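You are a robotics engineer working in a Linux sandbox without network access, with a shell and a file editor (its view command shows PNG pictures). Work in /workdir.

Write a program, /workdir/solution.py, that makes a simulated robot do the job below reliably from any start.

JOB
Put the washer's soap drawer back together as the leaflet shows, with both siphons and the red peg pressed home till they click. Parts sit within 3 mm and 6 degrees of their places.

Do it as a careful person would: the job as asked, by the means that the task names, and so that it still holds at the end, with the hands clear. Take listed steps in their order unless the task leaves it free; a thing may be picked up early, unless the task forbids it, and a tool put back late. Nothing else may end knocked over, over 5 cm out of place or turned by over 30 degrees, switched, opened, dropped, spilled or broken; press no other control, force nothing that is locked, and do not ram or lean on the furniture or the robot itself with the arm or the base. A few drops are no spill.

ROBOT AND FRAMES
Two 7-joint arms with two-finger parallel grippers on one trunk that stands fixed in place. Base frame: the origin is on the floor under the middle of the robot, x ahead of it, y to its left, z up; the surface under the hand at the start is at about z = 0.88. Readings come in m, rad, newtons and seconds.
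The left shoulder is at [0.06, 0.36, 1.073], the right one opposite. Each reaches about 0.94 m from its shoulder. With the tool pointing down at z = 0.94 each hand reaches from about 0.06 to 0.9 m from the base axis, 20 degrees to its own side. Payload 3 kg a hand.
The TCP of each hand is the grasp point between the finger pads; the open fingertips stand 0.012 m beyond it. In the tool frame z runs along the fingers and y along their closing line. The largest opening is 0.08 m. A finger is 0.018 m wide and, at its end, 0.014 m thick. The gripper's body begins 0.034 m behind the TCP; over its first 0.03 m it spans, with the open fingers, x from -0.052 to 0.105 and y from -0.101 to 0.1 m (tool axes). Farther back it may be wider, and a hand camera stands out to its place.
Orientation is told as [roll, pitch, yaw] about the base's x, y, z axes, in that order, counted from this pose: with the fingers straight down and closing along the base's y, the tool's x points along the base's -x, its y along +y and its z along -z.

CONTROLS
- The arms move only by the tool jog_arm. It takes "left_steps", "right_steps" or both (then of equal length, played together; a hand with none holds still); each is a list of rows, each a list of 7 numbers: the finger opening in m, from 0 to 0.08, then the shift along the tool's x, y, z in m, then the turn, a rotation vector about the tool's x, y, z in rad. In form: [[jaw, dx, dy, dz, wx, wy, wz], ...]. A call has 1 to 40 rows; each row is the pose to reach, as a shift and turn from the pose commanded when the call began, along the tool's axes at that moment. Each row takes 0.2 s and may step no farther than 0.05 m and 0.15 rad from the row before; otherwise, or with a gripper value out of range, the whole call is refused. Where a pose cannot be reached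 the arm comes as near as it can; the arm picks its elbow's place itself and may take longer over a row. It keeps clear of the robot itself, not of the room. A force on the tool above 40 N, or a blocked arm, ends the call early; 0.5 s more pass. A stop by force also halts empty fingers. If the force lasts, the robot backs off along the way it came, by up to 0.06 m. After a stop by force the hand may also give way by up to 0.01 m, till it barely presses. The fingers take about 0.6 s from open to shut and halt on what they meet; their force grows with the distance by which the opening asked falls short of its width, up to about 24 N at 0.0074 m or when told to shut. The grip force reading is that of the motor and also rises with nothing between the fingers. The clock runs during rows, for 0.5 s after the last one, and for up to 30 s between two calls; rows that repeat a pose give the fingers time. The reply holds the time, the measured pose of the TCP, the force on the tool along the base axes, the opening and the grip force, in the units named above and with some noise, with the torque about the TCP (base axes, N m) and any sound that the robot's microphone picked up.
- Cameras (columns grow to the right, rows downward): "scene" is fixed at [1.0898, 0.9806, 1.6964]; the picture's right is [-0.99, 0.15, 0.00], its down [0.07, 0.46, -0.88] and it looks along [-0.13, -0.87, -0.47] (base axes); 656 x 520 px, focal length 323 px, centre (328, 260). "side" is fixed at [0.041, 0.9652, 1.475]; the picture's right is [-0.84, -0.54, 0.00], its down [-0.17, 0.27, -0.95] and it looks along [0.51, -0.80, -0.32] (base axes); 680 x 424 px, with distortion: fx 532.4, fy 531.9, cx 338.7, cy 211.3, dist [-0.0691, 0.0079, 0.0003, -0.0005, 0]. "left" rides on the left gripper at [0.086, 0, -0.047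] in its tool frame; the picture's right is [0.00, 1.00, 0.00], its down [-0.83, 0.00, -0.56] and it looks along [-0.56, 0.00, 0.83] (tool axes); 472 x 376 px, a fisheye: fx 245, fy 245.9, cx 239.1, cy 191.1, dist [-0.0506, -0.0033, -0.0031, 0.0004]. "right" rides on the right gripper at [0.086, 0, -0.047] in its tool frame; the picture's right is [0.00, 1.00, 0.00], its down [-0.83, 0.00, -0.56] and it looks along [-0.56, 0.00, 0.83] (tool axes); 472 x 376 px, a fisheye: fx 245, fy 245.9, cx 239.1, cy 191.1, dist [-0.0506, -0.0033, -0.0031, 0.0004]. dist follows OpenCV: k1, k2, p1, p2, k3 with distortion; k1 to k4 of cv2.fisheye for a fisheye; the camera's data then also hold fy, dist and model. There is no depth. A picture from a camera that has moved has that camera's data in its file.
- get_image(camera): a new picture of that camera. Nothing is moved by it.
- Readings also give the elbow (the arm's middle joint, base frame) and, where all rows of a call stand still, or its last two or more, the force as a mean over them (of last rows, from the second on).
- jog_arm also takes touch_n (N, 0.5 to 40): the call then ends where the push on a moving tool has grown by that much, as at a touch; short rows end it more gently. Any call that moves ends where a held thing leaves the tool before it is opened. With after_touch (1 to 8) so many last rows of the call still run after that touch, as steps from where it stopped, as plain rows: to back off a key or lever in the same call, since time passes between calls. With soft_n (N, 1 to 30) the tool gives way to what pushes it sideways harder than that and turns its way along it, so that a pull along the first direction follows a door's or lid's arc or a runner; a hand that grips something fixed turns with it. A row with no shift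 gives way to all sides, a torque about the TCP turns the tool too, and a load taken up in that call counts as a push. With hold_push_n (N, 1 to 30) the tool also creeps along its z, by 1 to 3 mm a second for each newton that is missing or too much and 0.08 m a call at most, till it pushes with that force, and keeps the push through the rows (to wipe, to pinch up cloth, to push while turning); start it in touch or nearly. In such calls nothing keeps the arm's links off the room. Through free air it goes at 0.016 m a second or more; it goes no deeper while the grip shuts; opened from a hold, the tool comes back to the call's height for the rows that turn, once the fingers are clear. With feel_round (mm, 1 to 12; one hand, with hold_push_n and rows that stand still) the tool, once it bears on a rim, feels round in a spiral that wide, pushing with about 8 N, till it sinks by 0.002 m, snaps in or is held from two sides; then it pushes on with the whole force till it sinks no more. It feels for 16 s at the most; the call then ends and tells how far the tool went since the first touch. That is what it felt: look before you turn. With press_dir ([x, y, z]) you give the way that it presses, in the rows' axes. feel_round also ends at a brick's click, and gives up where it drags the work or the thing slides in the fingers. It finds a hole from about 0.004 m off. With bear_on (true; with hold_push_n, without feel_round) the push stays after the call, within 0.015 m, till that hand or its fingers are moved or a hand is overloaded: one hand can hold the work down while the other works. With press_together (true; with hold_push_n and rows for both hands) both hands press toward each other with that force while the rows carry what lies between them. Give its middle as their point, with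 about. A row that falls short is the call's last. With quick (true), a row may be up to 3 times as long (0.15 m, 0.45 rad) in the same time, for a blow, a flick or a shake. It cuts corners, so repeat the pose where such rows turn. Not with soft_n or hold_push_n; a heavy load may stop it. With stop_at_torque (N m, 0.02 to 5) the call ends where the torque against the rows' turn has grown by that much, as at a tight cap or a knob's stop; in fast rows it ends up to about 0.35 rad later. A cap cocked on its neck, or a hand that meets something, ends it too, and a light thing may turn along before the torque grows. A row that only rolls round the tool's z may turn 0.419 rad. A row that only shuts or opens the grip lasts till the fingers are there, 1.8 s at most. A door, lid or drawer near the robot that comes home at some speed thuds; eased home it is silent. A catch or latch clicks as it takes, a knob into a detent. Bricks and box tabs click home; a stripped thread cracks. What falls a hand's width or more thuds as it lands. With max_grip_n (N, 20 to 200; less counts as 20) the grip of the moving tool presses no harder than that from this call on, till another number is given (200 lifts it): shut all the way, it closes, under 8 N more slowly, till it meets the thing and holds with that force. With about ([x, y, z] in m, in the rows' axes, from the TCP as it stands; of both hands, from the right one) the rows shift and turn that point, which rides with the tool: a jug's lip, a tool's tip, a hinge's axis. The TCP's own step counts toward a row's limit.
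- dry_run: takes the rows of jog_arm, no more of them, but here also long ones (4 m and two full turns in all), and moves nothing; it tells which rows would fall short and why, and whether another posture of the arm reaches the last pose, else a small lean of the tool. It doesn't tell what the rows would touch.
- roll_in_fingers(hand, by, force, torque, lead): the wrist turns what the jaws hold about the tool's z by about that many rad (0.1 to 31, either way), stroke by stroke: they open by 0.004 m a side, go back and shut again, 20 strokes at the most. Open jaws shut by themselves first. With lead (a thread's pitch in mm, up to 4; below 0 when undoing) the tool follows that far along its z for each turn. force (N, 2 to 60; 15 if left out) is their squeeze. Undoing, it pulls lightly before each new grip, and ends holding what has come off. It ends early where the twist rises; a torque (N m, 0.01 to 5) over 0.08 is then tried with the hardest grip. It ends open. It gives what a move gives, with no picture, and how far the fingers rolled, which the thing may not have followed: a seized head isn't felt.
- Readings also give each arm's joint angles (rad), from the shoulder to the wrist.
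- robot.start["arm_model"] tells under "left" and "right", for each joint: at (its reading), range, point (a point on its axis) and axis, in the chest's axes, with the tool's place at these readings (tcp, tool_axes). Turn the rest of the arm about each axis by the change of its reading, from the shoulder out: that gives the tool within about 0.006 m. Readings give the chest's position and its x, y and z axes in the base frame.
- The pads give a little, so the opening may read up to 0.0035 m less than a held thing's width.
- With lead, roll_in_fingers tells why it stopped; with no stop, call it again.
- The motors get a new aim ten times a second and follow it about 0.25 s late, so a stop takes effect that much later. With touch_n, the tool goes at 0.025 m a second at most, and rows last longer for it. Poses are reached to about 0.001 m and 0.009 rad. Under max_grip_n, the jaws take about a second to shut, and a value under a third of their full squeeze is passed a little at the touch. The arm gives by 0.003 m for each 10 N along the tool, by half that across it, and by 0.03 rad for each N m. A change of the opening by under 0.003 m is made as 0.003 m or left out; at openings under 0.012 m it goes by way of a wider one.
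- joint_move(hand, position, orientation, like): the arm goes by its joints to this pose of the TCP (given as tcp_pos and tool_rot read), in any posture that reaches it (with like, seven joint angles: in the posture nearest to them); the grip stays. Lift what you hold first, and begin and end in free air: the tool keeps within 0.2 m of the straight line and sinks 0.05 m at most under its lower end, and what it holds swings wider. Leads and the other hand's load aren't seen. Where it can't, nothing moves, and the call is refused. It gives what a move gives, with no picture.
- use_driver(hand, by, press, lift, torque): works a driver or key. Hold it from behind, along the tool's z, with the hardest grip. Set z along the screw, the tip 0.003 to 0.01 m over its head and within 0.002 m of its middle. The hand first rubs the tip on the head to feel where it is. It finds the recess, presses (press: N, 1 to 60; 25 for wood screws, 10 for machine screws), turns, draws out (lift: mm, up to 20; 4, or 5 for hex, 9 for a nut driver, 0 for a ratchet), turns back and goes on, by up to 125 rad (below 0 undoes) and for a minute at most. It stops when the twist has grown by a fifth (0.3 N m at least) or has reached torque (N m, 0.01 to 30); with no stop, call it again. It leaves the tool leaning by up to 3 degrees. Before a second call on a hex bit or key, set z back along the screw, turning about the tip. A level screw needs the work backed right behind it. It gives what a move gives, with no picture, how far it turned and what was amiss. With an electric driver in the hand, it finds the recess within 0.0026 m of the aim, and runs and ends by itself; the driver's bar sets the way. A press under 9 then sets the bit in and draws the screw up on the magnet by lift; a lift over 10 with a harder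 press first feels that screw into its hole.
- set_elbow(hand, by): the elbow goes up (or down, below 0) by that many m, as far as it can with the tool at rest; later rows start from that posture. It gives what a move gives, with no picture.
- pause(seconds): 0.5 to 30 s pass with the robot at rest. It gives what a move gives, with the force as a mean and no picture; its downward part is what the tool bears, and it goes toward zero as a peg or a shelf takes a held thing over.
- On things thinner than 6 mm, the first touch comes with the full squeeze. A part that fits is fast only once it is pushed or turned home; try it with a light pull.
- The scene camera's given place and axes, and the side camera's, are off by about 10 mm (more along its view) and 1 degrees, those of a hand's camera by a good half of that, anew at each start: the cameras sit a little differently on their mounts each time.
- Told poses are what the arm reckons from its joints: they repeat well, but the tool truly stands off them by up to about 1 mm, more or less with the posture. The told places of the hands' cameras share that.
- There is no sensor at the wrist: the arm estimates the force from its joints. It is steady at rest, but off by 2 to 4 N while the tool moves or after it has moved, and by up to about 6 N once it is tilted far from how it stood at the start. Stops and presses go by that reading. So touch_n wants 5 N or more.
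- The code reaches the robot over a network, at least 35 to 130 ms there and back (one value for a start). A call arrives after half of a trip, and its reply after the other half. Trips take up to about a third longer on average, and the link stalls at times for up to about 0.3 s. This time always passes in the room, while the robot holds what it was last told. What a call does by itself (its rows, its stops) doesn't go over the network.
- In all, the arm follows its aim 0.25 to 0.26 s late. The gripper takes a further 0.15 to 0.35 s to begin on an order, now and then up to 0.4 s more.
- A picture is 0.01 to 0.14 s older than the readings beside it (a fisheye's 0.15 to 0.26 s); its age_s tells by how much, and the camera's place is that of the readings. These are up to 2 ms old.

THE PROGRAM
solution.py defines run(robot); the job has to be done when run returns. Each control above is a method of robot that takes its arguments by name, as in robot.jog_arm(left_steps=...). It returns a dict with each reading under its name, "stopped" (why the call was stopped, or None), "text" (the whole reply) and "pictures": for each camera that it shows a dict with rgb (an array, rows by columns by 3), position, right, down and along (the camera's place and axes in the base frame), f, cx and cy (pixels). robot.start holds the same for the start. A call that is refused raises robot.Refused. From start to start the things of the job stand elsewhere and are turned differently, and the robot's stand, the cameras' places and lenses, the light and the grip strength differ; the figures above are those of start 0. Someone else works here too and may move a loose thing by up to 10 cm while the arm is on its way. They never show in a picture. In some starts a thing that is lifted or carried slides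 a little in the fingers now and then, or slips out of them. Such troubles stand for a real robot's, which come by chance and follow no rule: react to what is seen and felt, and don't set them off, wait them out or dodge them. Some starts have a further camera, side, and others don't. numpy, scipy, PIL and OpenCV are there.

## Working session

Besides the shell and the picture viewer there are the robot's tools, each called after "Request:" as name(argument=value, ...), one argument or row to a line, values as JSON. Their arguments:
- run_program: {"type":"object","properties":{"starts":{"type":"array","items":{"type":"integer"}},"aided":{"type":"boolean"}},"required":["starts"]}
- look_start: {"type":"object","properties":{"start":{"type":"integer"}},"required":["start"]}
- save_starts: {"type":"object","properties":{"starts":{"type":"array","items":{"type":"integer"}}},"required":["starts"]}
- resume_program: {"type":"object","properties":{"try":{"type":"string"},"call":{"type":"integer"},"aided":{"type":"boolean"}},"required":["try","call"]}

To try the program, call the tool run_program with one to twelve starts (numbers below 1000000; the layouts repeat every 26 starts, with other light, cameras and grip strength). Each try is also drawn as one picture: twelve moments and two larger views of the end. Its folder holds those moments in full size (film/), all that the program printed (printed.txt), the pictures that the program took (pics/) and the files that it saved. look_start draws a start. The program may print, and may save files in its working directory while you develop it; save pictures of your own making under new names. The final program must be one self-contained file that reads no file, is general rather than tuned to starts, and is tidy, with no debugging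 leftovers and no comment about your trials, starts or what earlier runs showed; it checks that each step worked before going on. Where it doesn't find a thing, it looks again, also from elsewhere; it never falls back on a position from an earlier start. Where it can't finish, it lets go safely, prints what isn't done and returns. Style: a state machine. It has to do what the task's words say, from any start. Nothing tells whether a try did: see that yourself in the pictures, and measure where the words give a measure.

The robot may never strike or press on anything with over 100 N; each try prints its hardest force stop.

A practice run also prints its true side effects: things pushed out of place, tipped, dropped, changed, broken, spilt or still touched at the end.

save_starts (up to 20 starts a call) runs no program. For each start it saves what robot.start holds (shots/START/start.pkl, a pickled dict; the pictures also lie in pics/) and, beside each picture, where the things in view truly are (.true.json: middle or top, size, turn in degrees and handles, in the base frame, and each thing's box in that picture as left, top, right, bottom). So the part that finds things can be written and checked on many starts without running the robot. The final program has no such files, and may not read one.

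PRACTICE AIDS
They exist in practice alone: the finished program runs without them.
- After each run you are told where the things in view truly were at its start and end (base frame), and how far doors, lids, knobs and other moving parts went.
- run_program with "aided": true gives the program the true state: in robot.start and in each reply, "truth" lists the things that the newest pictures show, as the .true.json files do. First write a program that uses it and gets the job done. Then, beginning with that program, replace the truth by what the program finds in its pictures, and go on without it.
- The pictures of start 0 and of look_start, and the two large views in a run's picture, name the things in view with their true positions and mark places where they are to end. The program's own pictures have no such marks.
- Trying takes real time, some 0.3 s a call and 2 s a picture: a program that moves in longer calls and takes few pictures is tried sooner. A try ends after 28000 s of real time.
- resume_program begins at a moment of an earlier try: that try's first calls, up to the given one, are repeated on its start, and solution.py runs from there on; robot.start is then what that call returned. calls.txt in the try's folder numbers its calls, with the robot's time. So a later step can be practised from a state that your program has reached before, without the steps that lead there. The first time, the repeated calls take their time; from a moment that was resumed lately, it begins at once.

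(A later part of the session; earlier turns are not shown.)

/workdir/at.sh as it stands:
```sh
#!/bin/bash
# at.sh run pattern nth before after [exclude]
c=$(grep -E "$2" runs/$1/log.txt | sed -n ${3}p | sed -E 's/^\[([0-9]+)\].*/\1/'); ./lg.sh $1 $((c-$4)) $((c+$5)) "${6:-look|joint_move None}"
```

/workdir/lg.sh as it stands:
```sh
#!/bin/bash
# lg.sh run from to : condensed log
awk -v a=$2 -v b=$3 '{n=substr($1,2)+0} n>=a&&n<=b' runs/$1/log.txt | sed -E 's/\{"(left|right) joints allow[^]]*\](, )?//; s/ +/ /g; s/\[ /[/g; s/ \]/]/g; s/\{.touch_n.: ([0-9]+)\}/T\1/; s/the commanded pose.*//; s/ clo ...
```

Request:
run_program(
  starts=[60,73,53,57,62,65,71,74],
  aided=true,
)

```text
start 60: the program ran to its end; ended at 1687 s after 927 calls; force stops 0; side effects: none; picture: runs/020_start60/film.png
truly, at the start (base frame, m): divider middle [0.605, 0.26, 0.919], turned -90.0 degrees; divider middle [0.605, 0.2, 0.919], turned -90.0 degrees; liquid gate middle [0.685, 0.26, 0.919], turned -90.0 degrees; fluff sieve middle [0.685, 0.2, 0.919], turned -90.0 degrees; softener cover middle [0.765, -0.105, 0.902], turned -90.0 degrees; measuring beaker middle [0.793, -0.204, 0.916], turned 177.0 degrees; drawer front middle [0.692, -0.269, 0.921], turned 85.0 degrees; softener siphon middle [0.744, 0.038, 0.898], turned 164.0 degrees; bleach siphon middle [0.845, 0.032, 0.889], turned -166.0 degrees; release peg middle [0.77, 0.09, 0.906], turned -90.0 degrees; crank washer crank middle [0.6, -0.36, 1.099], turned to -0.0 degrees (shut 0.0, open 360.0); wringer top roller middle [0.68, 0.52, 1.079], turned to -0.0 degrees (shut 0.0, open 360.0); dispenser body middle [0.655, 0.008, 0.912], turned -90.0 degrees; wringer crank middle [0.696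, 0.52, 1.025], turned to 0.0 degrees (shut 0.0, open 360.0); drawer board middle [0.68, 0.0, 0.891], turned -90.0 degrees; crank washer middle [0.6, -0.573, 1.0], turned 90.0 degrees
truly, at the end (base frame, m): divider middle [0.686, -0.041, 0.923], turned -90.0 degrees; divider middle [0.624, -0.001, 0.923], turned -90.0 degrees; liquid gate middle [0.687, 0.019, 0.923], turned -90.0 degrees; fluff sieve middle [0.686, 0.079, 0.923], turned -90.0 degrees; softener cover middle [0.625, 0.076, 0.94], turned -91.0 degrees; measuring beaker middle [0.686, -0.078, 0.92], turned -149.0 degrees; drawer front middle [0.655, -0.128, 0.921], turned -90.0 degrees; softener siphon middle [0.624, 0.074, 0.913], turned 141.0 degrees; bleach siphon middle [0.624, -0.061, 0.913], turned -95.0 degrees; release peg middle [0.655, 0.124, 0.924], turned -135.0 degrees; crank washer crank middle [0.6, -0.36, 1.099], turned to -0.0 degrees (shut 0.0, open 360.0); wringer top roller middle [0.68, 0.52, 1.079], turned to -0.0 degrees (shut 0.0, open 360.0); wringer crank middle [0.696, 0.52, 1.025], turned to 0.0 degrees (shut 0.0, open 360.0); crank washer middle [0.6, -0.573, 1.0], turned 90.0 degrees; crank washer paddle middle [0.6, -0.58, 0.932], turned to -0.0 degrees (shut 0.0, open 360.0)
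truly, parts that move: crank washer crank turns from 0 (shut) to 360 (open) degrees: -0 at the start, -0 to -0 on the way, -0 at the end; wringer top roller turns from 0 (shut) to 360 (open) degrees: -0 at the start, -0 to -0 on the way, -0 at the end; wringer crank turns from 0 (shut) to 360 (open) degrees: 0 at the start, 0 to 0 on the way, 0 at the end; island cupboard drawer slides from 0 (shut) to 420 (open) mm: 0 at the start, 0 to 0 on the way, 0 at the end; crank washer paddle turns from 0 (shut) to 360 (open) degrees: -0 at the start, -0 to -0 on the way, -0 at the end
bleach siphon: the left hand did not get through: out of reach
bleach siphon: the fingers met something on the way in
bleach siphon: the fingers met something on the way in
bleach siphon: the left hand did not get through: stopped in row 4 (left hand): the arm was blocked (forearm on something outside); the commanded pose is now the measured one
The drawer is together.
calls 927 pics 171 clock 1687 cpu 372 wall 2096

start 73: the program ran to its end; ended at 2363 s after 1269 calls; force stops 0; side effects: none; picture: runs/020_start73/film.png
truly, at the start (base frame, m): divider middle [0.795, -0.26, 0.919], turned 90.0 degrees; divider middle [0.795, -0.2, 0.919], turned 90.0 degrees; liquid gate middle [0.715, -0.26, 0.919], turned 90.0 degrees; fluff sieve middle [0.715, -0.2, 0.919], turned 90.0 degrees; softener cover middle [0.648, 0.185, 0.902], turned 36.0 degrees; measuring beaker middle [0.755, 0.233, 0.916], turned -71.0 degrees; drawer front middle [0.683, 0.301, 0.921], turned 99.0 degrees; softener siphon middle [0.632, -0.028, 0.898], turned 20.0 degrees; bleach siphon middle [0.63, -0.2, 0.908], turned 90.0 degrees; release peg middle [0.63, -0.09, 0.906], turned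 90.0 degrees; scrubbing brush middle [0.5, 0.3, 0.9], turned 15.0 degrees; drawer leaflet middle [0.457, 0.013, 1.023], turned 85.0 degrees; crank washer crank middle [0.8, 0.36, 1.099], turned to -0.0 degrees (shut 0.0, open 360.0); wringer top roller middle [0.72, -0.52, 1.079], turned to -0.0 degrees (shut 0.0, open 360.0); wringer crank middle [0.705, -0.52, 1.025], turned to 0.0 degrees (shut 0.0, open 360.0); soap bar middle [0.47, 0.44, 0.897], turned 70.0 degrees
truly, at the end (base frame, m): divider middle [0.714, 0.041, 0.923], turned 90.0 degrees; divider middle [0.776, 0.002, 0.923], turned 90.0 degrees; liquid gate middle [0.714, -0.019, 0.923], turned -90.0 degrees; fluff sieve middle [0.715, -0.079, 0.923], turned -90.0 degrees; softener cover middle [0.776, -0.077, 0.94], turned 91.0 degrees; measuring beaker middle [0.713, 0.079, 0.92], turned -76.0 degrees; drawer front middle [0.744, 0.128, 0.921], turned 90.0 degrees; softener siphon middle [0.776, -0.074, 0.913], turned 4.0 degrees; bleach siphon middle [0.775, 0.061, 0.913], turned -72.0 degrees; release peg middle [0.745, -0.124, 0.924], turned 24.0 degrees; wringer top roller middle [0.72, -0.52, 1.079], turned to -0.0 degrees (shut 0.0, open 360.0); soap bar middle [0.47, 0.44, 0.897], turned 70.0 degrees; wringer crank middle [0.705, -0.52, 1.025], turned to 0.0 degrees (shut 0.0, open 360.0); water jug middle [0.458, 0.691, 0.965], turned 120.0 degrees; scrubbing brush middle [0.5, 0.3, 0.9], turned 15.0 degrees
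truly, parts that move: crank washer crank turns from 0 (shut) to 360 (open) degrees: -0 at the start, -0 to -0 on the way, -0 at the end; wringer top roller turns from 0 (shut) to 360 (open) degrees: -0 at the start, -0 to -0 on the way, -0 at the end; wringer crank turns from 0 (shut) to 360 (open) degrees: 0 at the start, 0 to 0 on the way, 0 at the end; island cupboard drawer slides from 0 (shut) to 420 (open) mm: 0 at the start, 0 to 0 on the way, 0 at the end; drawer unit top drawer slides from 0 (shut) to 420 (open) mm: 0 at the start, 0 to 0 on the way, 0 at the end
looking round: the drawer lies the other way round
The drawer is together.
calls 1269 pics 231 clock 2363 cpu 532 wall 3303

start 53: the program ran to its end; ended at 1442 s after 813 calls; force stops 0; side effects: none; picture: runs/020_start53/film.png
truly, at the start (base frame, m): divider middle [0.605, 0.21, 0.919], turned -90.0 degrees; divider middle [0.605, 0.15, 0.919], turned -90.0 degrees; liquid gate middle [0.685, 0.21, 0.919], turned -90.0 degrees; fluff sieve middle [0.685, 0.15, 0.919], turned -90.0 degrees; softener cover middle [0.765, -0.155, 0.902], turned -90.0 degrees; measuring beaker middle [0.659, -0.31, 0.916], turned -46.0 degrees; drawer front middle [0.746, -0.231, 0.921], turned 77.0 degrees; softener siphon middle [0.688, 0.295, 0.889], turned -46.0 degrees; bleach siphon middle [0.662, 0.124, 0.898], turned -124.0 degrees; release peg middle [0.77, 0.04, 0.906], turned -90.0 degrees; wringer top roller middle [0.68, 0.47, 1.079], turned to -0.0 degrees (shut 0.0, open 360.0); wringer crank middle [0.696, 0.47, 1.025], turned to 0.0 degrees (shut 0.0, open 360.0); crank washer crank middle [0.6, -0.41, 1.099], turned to -0.0 degrees (shut 0.0, open 360.0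); dispenser body middle [0.655, -0.042, 0.912], turned -90.0 degrees; drawer board middle [0.68, -0.05, 0.891], turned -90.0 degrees
truly, at the end (base frame, m): divider middle [0.685, -0.091, 0.923], turned -90.0 degrees; divider middle [0.624, -0.051, 0.923], turned -90.0 degrees; liquid gate middle [0.685, -0.031, 0.923], turned -90.0 degrees; fluff sieve middle [0.686, 0.029, 0.923], turned -90.0 degrees; softener cover middle [0.623, 0.027, 0.94], turned -90.0 degrees; measuring beaker middle [0.686, -0.129, 0.92], turned 9.0 degrees; drawer front middle [0.655, -0.178, 0.921], turned -90.0 degrees; softener siphon middle [0.623, 0.024, 0.913], turned -42.0 degrees; bleach siphon middle [0.624, -0.111, 0.913], turned 166.0 degrees; release peg middle [0.654, 0.074, 0.925], turned -167.0 degrees; crank washer crank middle [0.6, -0.41, 1.099], turned to -0.0 degrees (shut 0.0, open 360.0); wringer top roller middle [0.68, 0.47, 1.079], turned to -0.0 degrees (shut 0.0, open 360.0); wringer crank middle [0.696, 0.47, 1.025], turned to 0.0 degrees (shut 0.0, open 360.0)
truly, parts that move: wringer top roller turns from 0 (shut) to 360 (open) degrees: -0 at the start, -0 to -0 on the way, -0 at the end; wringer crank turns from 0 (shut) to 360 (open) degrees: 0 at the start, 0 to 0 on the way, 0 at the end; crank washer crank turns from 0 (shut) to 360 (open) degrees: -0 at the start, -0 to -0 on the way, -0 at the end
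The drawer is together.
calls 813 pics 149 clock 1442 cpu 283 wall 1738

start 57: the program ran to its end; ended at 1475 s after 777 calls; force stops 0; side effects: none; picture: runs/020_start57/film.png
truly, at the start (base frame, m): divider middle [0.655, 0.16, 0.919], turned -90.0 degrees; divider middle [0.655, 0.1, 0.919], turned -90.0 degrees; liquid gate middle [0.735, 0.16, 0.919], turned -90.0 degrees; fluff sieve middle [0.735, 0.1, 0.919], turned -90.0 degrees; softener cover middle [0.822, -0.281, 0.902], turned 104.0 degrees; measuring beaker middle [0.812, -0.148, 0.916], turned -133.0 degrees; drawer front middle [0.706, -0.374, 0.921], turned -31.0 degrees; softener siphon middle [0.777, 0.197, 0.898], turned -79.0 degrees; bleach siphon middle [0.82, 0.1, 0.908], turned -90.0 degrees; release peg middle [0.82, -0.01, 0.906], turned -90.0 degrees; wringer top roller middle [0.73, 0.42, 1.079], turned to -0.0 degrees (shut 0.0, open 360.0); wringer crank middle [0.746, 0.42, 1.025], turned to 0.0 degrees (shut 0.0, open 360.0); crank washer crank middle [0.65, -0.46, 1.099], turned to -0.0 degrees (shut 0.0, open 360.0); dispenser body middle [0.705, -0.092, 0.912], turned -90.0 degrees; drawer board middle [0.73, -0.1, 0.891], turned -90.0 degrees
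truly, at the end (base frame, m): divider middle [0.737, -0.14, 0.923], turned -90.0 degrees; divider middle [0.675, -0.099, 0.923], turned -90.0 degrees; liquid gate middle [0.737, -0.079, 0.923], turned 90.0 degrees; fluff sieve middle [0.737, -0.019, 0.923], turned 90.0 degrees; softener cover middle [0.676, -0.021, 0.94], turned -90.0 degrees; measuring beaker middle [0.737, -0.178, 0.92], turned -103.0 degrees; drawer front middle [0.705, -0.227, 0.921], turned -90.0 degrees; softener siphon middle [0.675, -0.025, 0.913], turned -18.0 degrees; bleach siphon middle [0.675, -0.16, 0.913], turned -107.0 degrees; release peg middle [0.706, 0.025, 0.924], turned 141.0 degrees; crank washer crank middle [0.65, -0.46, 1.099], turned to -0.0 degrees (shut 0.0, open 360.0); wringer top roller middle [0.73, 0.42, 1.079], turned to -0.0 degrees (shut 0.0, open 360.0); wringer crank middle [0.746, 0.42, 1.025], turned to 0.0 degrees (shut 0.0, open 360.0)
truly, parts that move: wringer top roller turns from 0 (shut) to 360 (open) degrees: -0 at the start, -0 to -0 on the way, -0 at the end; wringer crank turns from 0 (shut) to 360 (open) degrees: 0 at the start, 0 to 0 on the way, 0 at the end; crank washer crank turns from 0 (shut) to 360 (open) degrees: -0 at the start, -0 to -0 on the way, -0 at the end
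The drawer is together.
calls 777 pics 143 clock 1474 cpu 242 wall 1776

start 62: the program ran to its end; ended at 1903 s after 1021 calls; force stops 0; side effects: none; picture: runs/020_start62/film.png
truly, at the start (base frame, m): divider middle [0.655, 0.21, 0.919], turned -90.0 degrees; divider middle [0.655, 0.15, 0.919], turned -90.0 degrees; liquid gate middle [0.735, 0.21, 0.919], turned -90.0 degrees; fluff sieve middle [0.735, 0.15, 0.919], turned -90.0 degrees; softener cover middle [0.734, -0.244, 0.902], turned 171.0 degrees; measuring beaker middle [0.541, -0.055, 0.9], turned 84.0 degrees; drawer front middle [0.719, -0.341, 0.921], turned -87.0 degrees; softener siphon middle [0.676, 0.237, 0.898], turned 162.0 degrees; bleach siphon middle [0.863, -0.053, 0.898], turned 37.0 degrees; release peg middle [0.82, 0.04, 0.906], turned -90.0 degrees; crank washer crank middle [0.65, -0.41, 1.099], turned to -0.0 degrees (shut 0.0, open 360.0); dispenser body middle [0.705, -0.042, 0.912], turned -90.0 degrees; wringer top roller middle [0.73, 0.47, 1.079], turned to -0.0 degrees (shut 0.0, open 360.0); drawer board middle [0.73, -0.05, 0.891], turned -90.0 degrees; wringer crank middle [0.746, 0.47, 1.025], turned to 0.0 degrees (shut 0.0, open 360.0)
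truly, at the end (base frame, m): divider middle [0.736, -0.09, 0.923], turned 91.0 degrees; divider middle [0.674, -0.05, 0.923], turned -89.0 degrees; liquid gate middle [0.737, -0.03, 0.923], turned -90.0 degrees; fluff sieve middle [0.736, 0.03, 0.923], turned -90.0 degrees; softener cover middle [0.674, 0.027, 0.94], turned -90.0 degrees; measuring beaker middle [0.737, -0.128, 0.92], turned -29.0 degrees; drawer front middle [0.706, -0.177, 0.921], turned -90.0 degrees; softener siphon middle [0.674, 0.025, 0.913], turned -16.0 degrees; bleach siphon middle [0.675, -0.11, 0.913], turned -47.0 degrees; release peg middle [0.705, 0.075, 0.925], turned 117.0 degrees; crank washer crank middle [0.65, -0.41, 1.099], turned to -0.0 degrees (shut 0.0, open 360.0); wringer top roller middle [0.73, 0.47, 1.079], turned to -0.0 degrees (shut 0.0, open 360.0); wringer crank middle [0.746, 0.47, 1.025], turned to 0.0 degrees (shut 0.0, open 360.0)
truly, parts that move: crank washer crank turns from 0 (shut) to 360 (open) degrees: -0 at the start, -0 to -0 on the way, -0 at the end; wringer top roller turns from 0 (shut) to 360 (open) degrees: -0 at the start, -0 to -0 on the way, -0 at the end; wringer crank turns from 0 (shut) to 360 (open) degrees: 0 at the start, 0 to 0 on the way, 0 at the end; island cupboard drawer slides from 0 (shut) to 420 (open) mm: 0 at the start, 0 to 0 on the way, 0 at the end
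bleach siphon: the right hand did not get through: stopped in row 4 (right hand): the held thing left the tool; the commanded pose is now the measured one
release peg: the fingers shut to 0.0 mm instead of 7.0 mm
The drawer is together.
calls 1021 pics 186 clock 1903 cpu 395 wall 2329

start 65: the program ran to its end; ended at 1427 s after 772 calls; force stops 1, the hardest at 51 N; side effects: none; picture: runs/020_start65/film.png
truly, at the start (base frame, m): divider middle [0.605, 0.26, 0.919], turned -90.0 degrees; divider middle [0.605, 0.2, 0.919], turned -90.0 degrees; liquid gate middle [0.685, 0.26, 0.919], turned -90.0 degrees; fluff sieve middle [0.685, 0.2, 0.919], turned -90.0 degrees; softener cover middle [0.765, -0.105, 0.902], turned -90.0 degrees; measuring beaker middle [0.773, -0.188, 0.916], turned 101.0 degrees; drawer front middle [0.667, -0.225, 0.921], turned -164.0 degrees; softener siphon middle [0.778, -0.009, 0.898], turned 8.0 degrees; bleach siphon middle [0.77, 0.2, 0.908], turned -90.0 degrees; release peg middle [0.77, 0.09, 0.906], turned -90.0 degrees; crank washer crank middle [0.6, -0.36, 1.099], turned to -0.0 degrees (shut 0.0, open 360.0); wringer top roller middle [0.68, 0.52, 1.079], turned to -0.0 degrees (shut 0.0, open 360.0); wringer crank middle [0.696, 0.52, 1.025], turned to 0.0 degrees (shut 0.0, open 360.0); dispenser body middle [0.655, 0.008, 0.912], turned -90.0 degrees; drawer board middle [0.68, 0.0, 0.891], turned -90.0 degrees; crank washer middle [0.6, -0.573, 1.0], turned 90.0 degrees
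truly, at the end (base frame, m): divider middle [0.687, -0.04, 0.923], turned -90.0 degrees; divider middle [0.625, -0.001, 0.923], turned -90.0 degrees; liquid gate middle [0.687, 0.02, 0.923], turned -90.0 degrees; fluff sieve middle [0.686, 0.08, 0.923], turned -90.0 degrees; softener cover middle [0.624, 0.077, 0.94], turned -90.0 degrees; measuring beaker middle [0.687, -0.078, 0.92], turned 136.0 degrees; drawer front middle [0.657, -0.127, 0.921], turned -89.0 degrees; softener siphon middle [0.618, -0.093, 0.902], turned 64.0 degrees; bleach siphon middle [0.625, -0.061, 0.913], turned -45.0 degrees; release peg middle [0.655, 0.124, 0.925], turned -7.0 degrees; crank washer crank middle [0.6, -0.36, 1.099], turned to -0.0 degrees (shut 0.0, open 360.0); wringer top roller middle [0.68, 0.52, 1.079], turned to -0.0 degrees (shut 0.0, open 360.0); wringer crank middle [0.696, 0.52, 1.025], turned to 0.0 degrees (shut 0.0, open 360.0); crank washer middle [0.6, -0.573, 1.0], turned 90.0 degrees; crank washer paddle middle [0.6, -0.58, 0.932], turned to -0.0 degrees (shut 0.0, open 360.0)
truly, parts that move: crank washer crank turns from 0 (shut) to 360 (open) degrees: -0 at the start, -0 to -0 on the way, -0 at the end; wringer top roller turns from 0 (shut) to 360 (open) degrees: -0 at the start, -0 to -0 on the way, -0 at the end; wringer crank turns from 0 (shut) to 360 (open) degrees: 0 at the start, 0 to 0 on the way, 0 at the end; island cupboard drawer slides from 0 (shut) to 420 (open) mm: 0 at the start, 0 to 0 on the way, 0 at the end; crank washer paddle turns from 0 (shut) to 360 (open) degrees: -0 at the start, -0 to -0 on the way, -0 at the end
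softener siphon: the left arm did not get through: stopped (left hand): the held thing left the tool; the commanded pose is now the measured one
softener siphon: it has slipped out of the fingers
softener siphon: there is no room for a hand to take it
softener siphon: there is no room for a hand to take it
bleach siphon: the left hand did not get through: stopped in row 3 (left hand): the force on the tool passed its limit at 51 N (the readings are from after the stop); the commanded pose is now the measured one
Not done: softener siphon
calls 772 pics 152 clock 1427 cpu 288 wall 1809

start 71: the program ran to its end; ended at 1602 s after 874 calls; force stops 0; side effects: none; picture: runs/020_start71/film.png
truly, at the start (base frame, m): divider middle [0.605, 0.11, 0.919], turned -90.0 degrees; divider middle [0.605, 0.05, 0.919], turned -90.0 degrees; liquid gate middle [0.685, 0.11, 0.919], turned -90.0 degrees; fluff sieve middle [0.685, 0.05, 0.919], turned -90.0 degrees; softener cover middle [0.69, -0.339, 0.902], turned -15.0 degrees; measuring beaker middle [0.773, -0.17, 0.916], turned -148.0 degrees; drawer front middle [0.735, -0.403, 0.921], turned -90.0 degrees; softener siphon middle [0.69, 0.147, 0.898], turned -79.0 degrees; bleach siphon middle [0.641, 0.155, 0.897], turned 124.0 degrees; release peg middle [0.77, -0.06, 0.906], turned -90.0 degrees; crank washer crank middle [0.6, -0.51, 1.099], turned to -0.0 degrees (shut 0.0, open 360.0); wringer top roller middle [0.68, 0.37, 1.079], turned to -0.0 degrees (shut 0.0, open 360.0); dispenser body middle [0.655, -0.142, 0.912], turned -90.0 degrees; wringer crank middle [0.695, 0.37, 1.025], turned to 0.0 degrees (shut 0.0, open 360.0); drawer board middle [0.68, -0.15, 0.891],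 turned -90.0 degrees
truly, at the end (base frame, m): divider middle [0.686, -0.19, 0.923], turned -90.0 degrees; divider middle [0.626, -0.15, 0.923], turned -90.0 degrees; liquid gate middle [0.687, -0.13, 0.923], turned -90.0 degrees; fluff sieve middle [0.687, -0.07, 0.923], turned 90.0 degrees; softener cover middle [0.626, -0.072, 0.94], turned 91.0 degrees; measuring beaker middle [0.686, -0.228, 0.92], turned -120.0 degrees; drawer front middle [0.655, -0.277, 0.921], turned -90.0 degrees; softener siphon middle [0.625, -0.075, 0.913], turned 130.0 degrees; bleach siphon middle [0.625, -0.21, 0.913], turned -114.0 degrees; release peg middle [0.656, -0.025, 0.925], turned 26.0 degrees; crank washer crank middle [0.6, -0.51, 1.099], turned to -0.0 degrees (shut 0.0, open 360.0); wringer top roller middle [0.68, 0.37, 1.079], turned to -0.0 degrees (shut 0.0, open 360.0); wringer crank middle [0.695, 0.37, 1.025], turned to 0.0 degrees (shut 0.0, open 360.0)
truly, parts that move: crank washer crank turns from 0 (shut) to 360 (open) degrees: -0 at the start, -0 to -0 on the way, -0 at the end; wringer top roller turns from 0 (shut) to 360 (open) degrees: -0 at the start, -0 to -0 on the way, -0 at the end; wringer crank turns from 0 (shut) to 360 (open) degrees: 0 at the start, 0 to 0 on the way, 0 at the end
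The drawer is together.
calls 874 pics 160 clock 1602 cpu 343 wall 2053

start 74: the program ran to its end; ended at 1646 s after 902 calls; force stops 0; side effects: none; picture: runs/020_start74/film.png
truly, at the start (base frame, m): divider middle [0.605, 0.26, 0.919], turned -90.0 degrees; divider middle [0.605, 0.2, 0.919], turned -90.0 degrees; liquid gate middle [0.685, 0.26, 0.919], turned -90.0 degrees; fluff sieve middle [0.685, 0.2, 0.919], turned -90.0 degrees; softener cover middle [0.682, -0.185, 0.902], turned 78.0 degrees; measuring beaker middle [0.743, -0.296, 0.916], turned 119.0 degrees; drawer front middle [0.671, -0.313, 0.92], turned 0.0 degrees; softener siphon middle [0.613, 0.287, 0.898], turned -93.0 degrees; bleach siphon middle [0.557, -0.025, 0.898], turned -36.0 degrees; release peg middle [0.77, 0.09, 0.906], turned -90.0 degrees; crank washer crank middle [0.6, -0.36, 1.099], turned to -0.0 degrees (shut 0.0, open 360.0); dispenser body middle [0.655, 0.008, 0.912], turned -90.0 degrees; wringer top roller middle [0.68, 0.52, 1.079], turned to -0.0 degrees (shut 0.0, open 360.0); drawer board middle [0.68, 0.0, 0.891], turned -90.0 degrees; wringer crank middle [0.695, 0.52, 1.025], turned to 0.0 degrees (shut 0.0, open 360.0); scrubbing brush middle [0.9, -0.3, 0.9], turned -165.0 degrees
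truly, at the end (base frame, m): divider middle [0.686, -0.039, 0.923], turned -90.0 degrees; divider middle [0.625, 0.001, 0.923], turned -90.0 degrees; liquid gate middle [0.685, 0.021, 0.923], turned -90.0 degrees; fluff sieve middle [0.686, 0.081, 0.923], turned -90.0 degrees; softener cover middle [0.624, 0.078, 0.94], turned -90.0 degrees; measuring beaker middle [0.686, -0.077, 0.92], turned -172.0 degrees; drawer front middle [0.655, -0.127, 0.921], turned -90.0 degrees; softener siphon middle [0.624, 0.076, 0.913], turned 44.0 degrees; bleach siphon middle [0.624, -0.059, 0.913], turned 152.0 degrees; release peg middle [0.655, 0.126, 0.925], turned -53.0 degrees; crank washer crank middle [0.6, -0.36, 1.099], turned to -0.0 degrees (shut 0.0, open 360.0); wringer top roller middle [0.68, 0.52, 1.079], turned to -0.0 degrees (shut 0.0, open 360.0); wringer crank middle [0.695, 0.52, 1.025], turned to 0.0 degrees (shut 0.0, open 360.0); crank washer middle [0.6, -0.572, 1.0], turned 90.0 degrees; crank washer paddle middle [0.6, -0.58, 0.932], turned to -0.0 degrees (shut 0.0, open 360.0)
truly, parts that move: crank washer crank turns from 0 (shut) to 360 (open) degrees: -0 at the start, -0 to -0 on the way, -0 at the end; wringer top roller turns from 0 (shut) to 360 (open) degrees: -0 at the start, -0 to -0 on the way, -0 at the end; wringer crank turns from 0 (shut) to 360 (open) degrees: 0 at the start, 0 to 0 on the way, 0 at the end; crank washer paddle turns from 0 (shut) to 360 (open) degrees: -0 at the start, -0 to -0 on the way, -0 at the end
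release peg: it does not lie as it seemed to
The drawer is together.
calls 902 pics 167 clock 1646 cpu 293 wall 2047
```

```bash
cd /workdir && ./at.sh 020_start65 "SETBACK" 1 30 60; grep -E "leant|blocked" runs/020*/log.txt | cut -c1-250
```

```text
[73] search softener siphon merit 1.80 bore 3 err [-0.5 1.2 0.6] tilt 92/90 t1
[73] search bleach siphon merit 1.78 bore 27 err [0.1 0.3 0.7] tilt 1/0 t1
[73] search fluff sieve merit 1.57 bore 0 err [-0.4 0.5 -0.1] tilt 0/0 t1
[73] search liquid gate merit 1.45 bore 0 err [0 0.2 0] tilt 0/0 t2
[73] search measuring beaker merit 1.65 bore 0 err [-0.7 0.1 0.1] tilt 0/0 t1
[73] search softener cover merit 1.64 bore 0 err [-0.6 0.3 -0.1] tilt 1/0 t1
[73] search release peg merit 1.68 bore 0 err [0 -0.1 0.4] tilt 179/180 t1
[73] search drawer front merit 1.71 bore 0 err [-0.9 -0.1 -0.6] tilt 0/0 t2
[73] search first divider merit 1.47 bore 0 err [-0.5 0.3 -0.1] tilt 0/0 t2
[73] search second divider merit 1.55 bore 0 err [-0.4 0.3 0.2] tilt 0/0 t1
[73] STATE choose
[73] STATE inspect softener siphon
[81] search softener siphon merit 1.91 bore 16 err [-1.1 0.5 0.3] tilt 90/90 t1
[81] STATE pick softener siphon
[81] pick_plans 43 l c12.7 lean14 w39 at[8.7 2.3 19.5] t27
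[84] jog l 1 [55 0 0 0] {'max_grip_n': 26} F [-0.7 0.3 1] w55.2 g0 z411.1 
[89] confirm True [-0.3 -0.3 1.5] [0.1 0.6 0.2] bore 16 err [-0.6 -0.9 0.1] tilt 90/90
[90] jog l 8 [55 -1 1.3 39.2] T8 F [-1 0.3 0.2] w55.2 g0 z33.4 
[92] confirm True [3 -1.7 0.6] [-0.4 -1.6 0] bore 16 err [1.1 -1.2 2.5] tilt 91/90
[93] jog l 2 [55 2.3 0.7 -0.1] T8 F [-1.1 0.5 0.8] w55.2 g0 z34.0 
[94] jog l 8 [55 -0.2 -0.8 15.6] T8 F [0.1 0.7 0.7] w55.2 g0 z18.3 
[95] jog l 1 [0 0 0 0] {'max_grip_n': 26} F [-0.2 0.3 0.9] w38.6 g22 z18.3 
[97] jog l 6 [0 4 -0.4 -15.5] T20 F [0.2 -0.5 0.3] w38.6 g22 z34.8 
[98] jog l 6 [0 11.1 -1.1 -42.6] F [-0.4 0.9 -0.4] w38.6 g22 z78.9 
[98] STATE hold softener siphon
[100] hold merit 2.01 1 shift [0.2 0 0.2] [-0.4 0.1 0.2] bore 16 err [0.8 -0.4 1.8] tilt 91/90
[100] place_plans 0 t0
[100] go 0 None t0
[100] STATE hand_over softener siphon
[100] STATE put_down softener siphon
[100] put_down_plans 10 l c0.4 lean1 t20
[101] joint_move stopped (left hand): the held thing left the tool; 
[101] SETBACK the left arm did not get through: stopped (left hand): the held thing left the tool; 
[101] STATE recover softener siphon
[101] STATE hold softener siphon
[103] SETBACK it has slipped out of the fingers
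[103] STATE recover softener siphon
[104] jog l 1 [30 0 0 0] {'max_grip_n': 26} F [-0.8 -0.2 0.7] w30.0 g0 z82.1 
[105] STATE choose softener siphon
[105] STATE inspect softener siphon
[114] search softener siphon merit 1.75 bore 4 err [-1.3 0.1 0.3] tilt 89/89 t0
[121] search softener siphon merit 1.91 bore 4 err [-1.4 0 0.2] tilt 89/89 t1
[121] STATE pick softener siphon
[121] pick_plans 0 t7
[121] SETBACK there is no room for a hand to take it
[121] STATE recover softener siphon
[121] STATE choose softener siphon
[121] STATE inspect softener siphon
[128] search softener siphon merit 1.85 bore 0 err [-1.5 0 0.3] tilt 89/89 t0
[137] search softener siphon merit 1.89 bore 0 err [-1.5 0.1 0.2] tilt 89/89 t1
[137] STATE pick softener siphon
[137] pick_plans 0 t8
[137] SETBACK there is no room for a hand to take it
[137] STATE recover softener siphon
[137] STATE choose softener siphon
[137] STATE inspect bleach siphon
[140] jog l 1 [80 0 0 0] {'max_grip_n': 26} F [-0.1 0.5 0.6] w80.0 g0 z411.1 
[149] search bleach siphon merit 2.00 bore 30 err [-0.9 0 1.2] tilt 0/0 t0
[149] STATE pick bleach siphon
[149] pick_plans 450 l c0.6 lean15 w19 at[-0.4 0.4 27.9] t6
[150] jog l 1 [35 0 0 0] {'max_grip_n': 26} F [0.5 0.4 0.3] w35.0 g0 z85.1 
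[154] confirm True [0.7 0.3 -0.3] [0.3 0.3 -0.2] bore 35 err [-0.1 0 0.9] tilt 0/0
[155] jog l 8 [35 -0.1 1.1 38.8] T8 F [-0.7 -0.5 -0.5] w35.0 g0 z43.9 
[157] confirm True [-0.1 0 -0.3] [0 0.3 -0] bore 37 err [-0.1 0.1 0.6] tilt 1/0
[158] jog l 1 [35 0.3 0.1 -0.1] T8 F [0.6 -0.5 0.2] w35.0 g0 z44.2 
[159] jog l 9 [35 -1.1 0.3 16.5] T8 F [0.1 -0.9 -0.5] w35.0 g0 z28.6 
[160] jog l 1 [0 0 0 0] {'max_grip_n': 26} F [0.1 -0.9 -0.5] w18.6 g21 z28.4 
runs/020_start60/log.txt:[235]    jog l 3 [61.6 -2.5  0.1  9.8] {'touch_n': 8} F [ 0.1 -0.5  0.6] w62.1 g0 z25.9  {'the left forearm leant on something, up to 10 N': ''}
runs/020_start60/log.txt:[236]    jog l 1 [61.6 -1.3 -2.   2.2] {'touch_n': 8} F [ 0.4 -0.8 -0.2] w62.1 g0 z27.0  {'the left forearm leant on something, up to 22 N': ''}
runs/020_start60/log.txt:[237]    jog l 1 [61.6 -2.3 -2.6  2.7] {'touch_n': 8} F [-0.9 -0.5  0.4] w62.1 g0 z27.2  {'the left forearm leant on something, up to 33 N': '', 'hardest press of base, trunk or arm so far': '33 N'}
runs/020_start60/log.txt:[238]    jog l 15 [ 61.6  41.8   2.8 -43. ] {'touch_n': 15} F [1.  1.  0.9] w62.1 g0 z77.3  {'the left forearm leant on something, up to 33 N': '', 'hardest press of base, trunk or arm so far': '33 N'}
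runs/020_start60/log.txt:[256]    pause None {'the left forearm leant on something, up to 5 N': '', 'hardest press of base, trunk or arm so far': '33 N'}
runs/020_start60/log.txt:[258]    jog l 2 [61.6 -0.5 -0.1  1.7] {'touch_n': 8} F [0.4 0.  2.2] w62.1 g0 z24.6  {'the left forearm leant on something, up to 14 N': '', 'hardest press of base, trunk or arm so far': '33 N'}
runs/020_start60/log.txt:[259]    jog l 2 [61.6 -0.8 -1.3  1.5] {'touch_n': 8} F [ 0.6 -1.2  2. ] w62.1 g0 z23.4  {'the left forearm leant on something, up to 19 N': '', 'hardest press of base, trunk or arm so far': '33 N'}
runs/020_start60/log.txt:[260]    jog l 8 [61.6 -0.8  0.3 15.9] {'touch_n': 8} F [-0.7  0.6  1.7] w62.1 g0 z24.2 stopped in row 4 (left hand): the arm was blocked (forearm on something outside); the commanded pose is now the measured one {'the left f
runs/020_start60/log.txt:[261]    jog l 15 [ 61.6  41.5   2.6 -43.2] {'touch_n': 15} F [ 0.2 -1.3  0.2] w62.1 g0 z83.1  {'the left forearm leant on something, up to 6 N': '', 'hardest press of base, trunk or arm so far': '33 N'}
runs/020_start60/log.txt:[288]    jog l 9 [61.6  0.   0.3 16.1] {'touch_n': 8} F [-1.  -0.6  0.4] w61.9 g0 z22.6  {'the left forearm leant on something, up to 38 N': '', 'hardest press of base, trunk or arm so far': '38 N'}
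runs/020_start60/log.txt:[289]    jog l 5 [61.6 -7.  -0.1  6. ] {'touch_n': 8} F [-0.7 -1.1  0.7] w61.9 g0 z23.7 stopped in row 2 (left hand): the arm was blocked (forearm on something outside); the commanded pose is now the measured one {'the left f
runs/020_start60/log.txt:[290]    jog l 15 [ 61.6   0.    0.  -60. ] {'touch_n': 15} F [ 0.6 -0.4 -1.1] w61.9 g0 z65.0  {'the left forearm leant on something, up to 9 N': '', 'hardest press of base, trunk or arm so far': '45 N'}
runs/020_start60/log.txt:[317]    jog l 4 [61.6 -1.1 -1.6  0.8] {'touch_n': 8} F [-0.8 -0.1  0.9] w61.9 g0 z29.2  {'the left forearm leant on something, up to 21 N': '', 'hardest press of base, trunk or arm so far': '45 N'}
runs/020_start60/log.txt:[318]    jog l 4 [61.6 -3.3 -4.   4.8] {'touch_n': 8} F [0.3 0.  2.2] w61.9 g0 z27.4 stopped in row 4 (left hand): the arm was blocked (forearm on something outside); the commanded pose is now the measured one {'the left fore
runs/020_start60/log.txt:[318] SETBACK the left hand did not get through: stopped in row 4 (left hand): the arm was blocked (forearm on something outside); the commanded pose is now the measured one
runs/020_start60/log.txt:[319]    jog l 15 [ 61.6  42.7   3.5 -42. ] {'touch_n': 15} F [-0.1 -1.2  0.2] w61.9 g0 z86.8  {'the left forearm leant on something, up to 11 N': '', 'hardest press of base, trunk or arm so far': '45 N'}
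runs/020_start73/log.txt:[89]    joint_move None {'the left forearm leant on something, up to 6 N': ''}
runs/020_start73/log.txt:[90]    pause None {'the left forearm leant on something, up to 7 N': ''}
runs/020_start73/log.txt:[92]    joint_move None {'the left forearm leant on something, up to 7 N': ''}
runs/020_start73/log.txt:[203]    jog l 14 [ 27.    0.4   0.4 -54.8]  F [-0.7  1.2 -1.2] w27.0 g0 z88.3  {'the left forearm leant on something, up to 4 N': ''}
runs/020_start73/log.txt:[590]    jog l 9 [ 0.   4.8 -2.1 39.7] {'touch_n': 8} F [-0.5  1.2  0.9] w4.0 g21 z62.6  {'the left forearm leant on something, up to 5 N': ''}
runs/020_start73/log.txt:[591]    jog l 18 [ 0.   2.8 -1.5 21.3] {'touch_n': 8} F [-2.7  1.6  5.2] w4.0 g22 z45.0  {'the left forearm leant on something, up to 10 N': ''}
runs/020_start73/log.txt:[1072]    pause None {'the left forearm leant on something, up to 5 N': ''}
```

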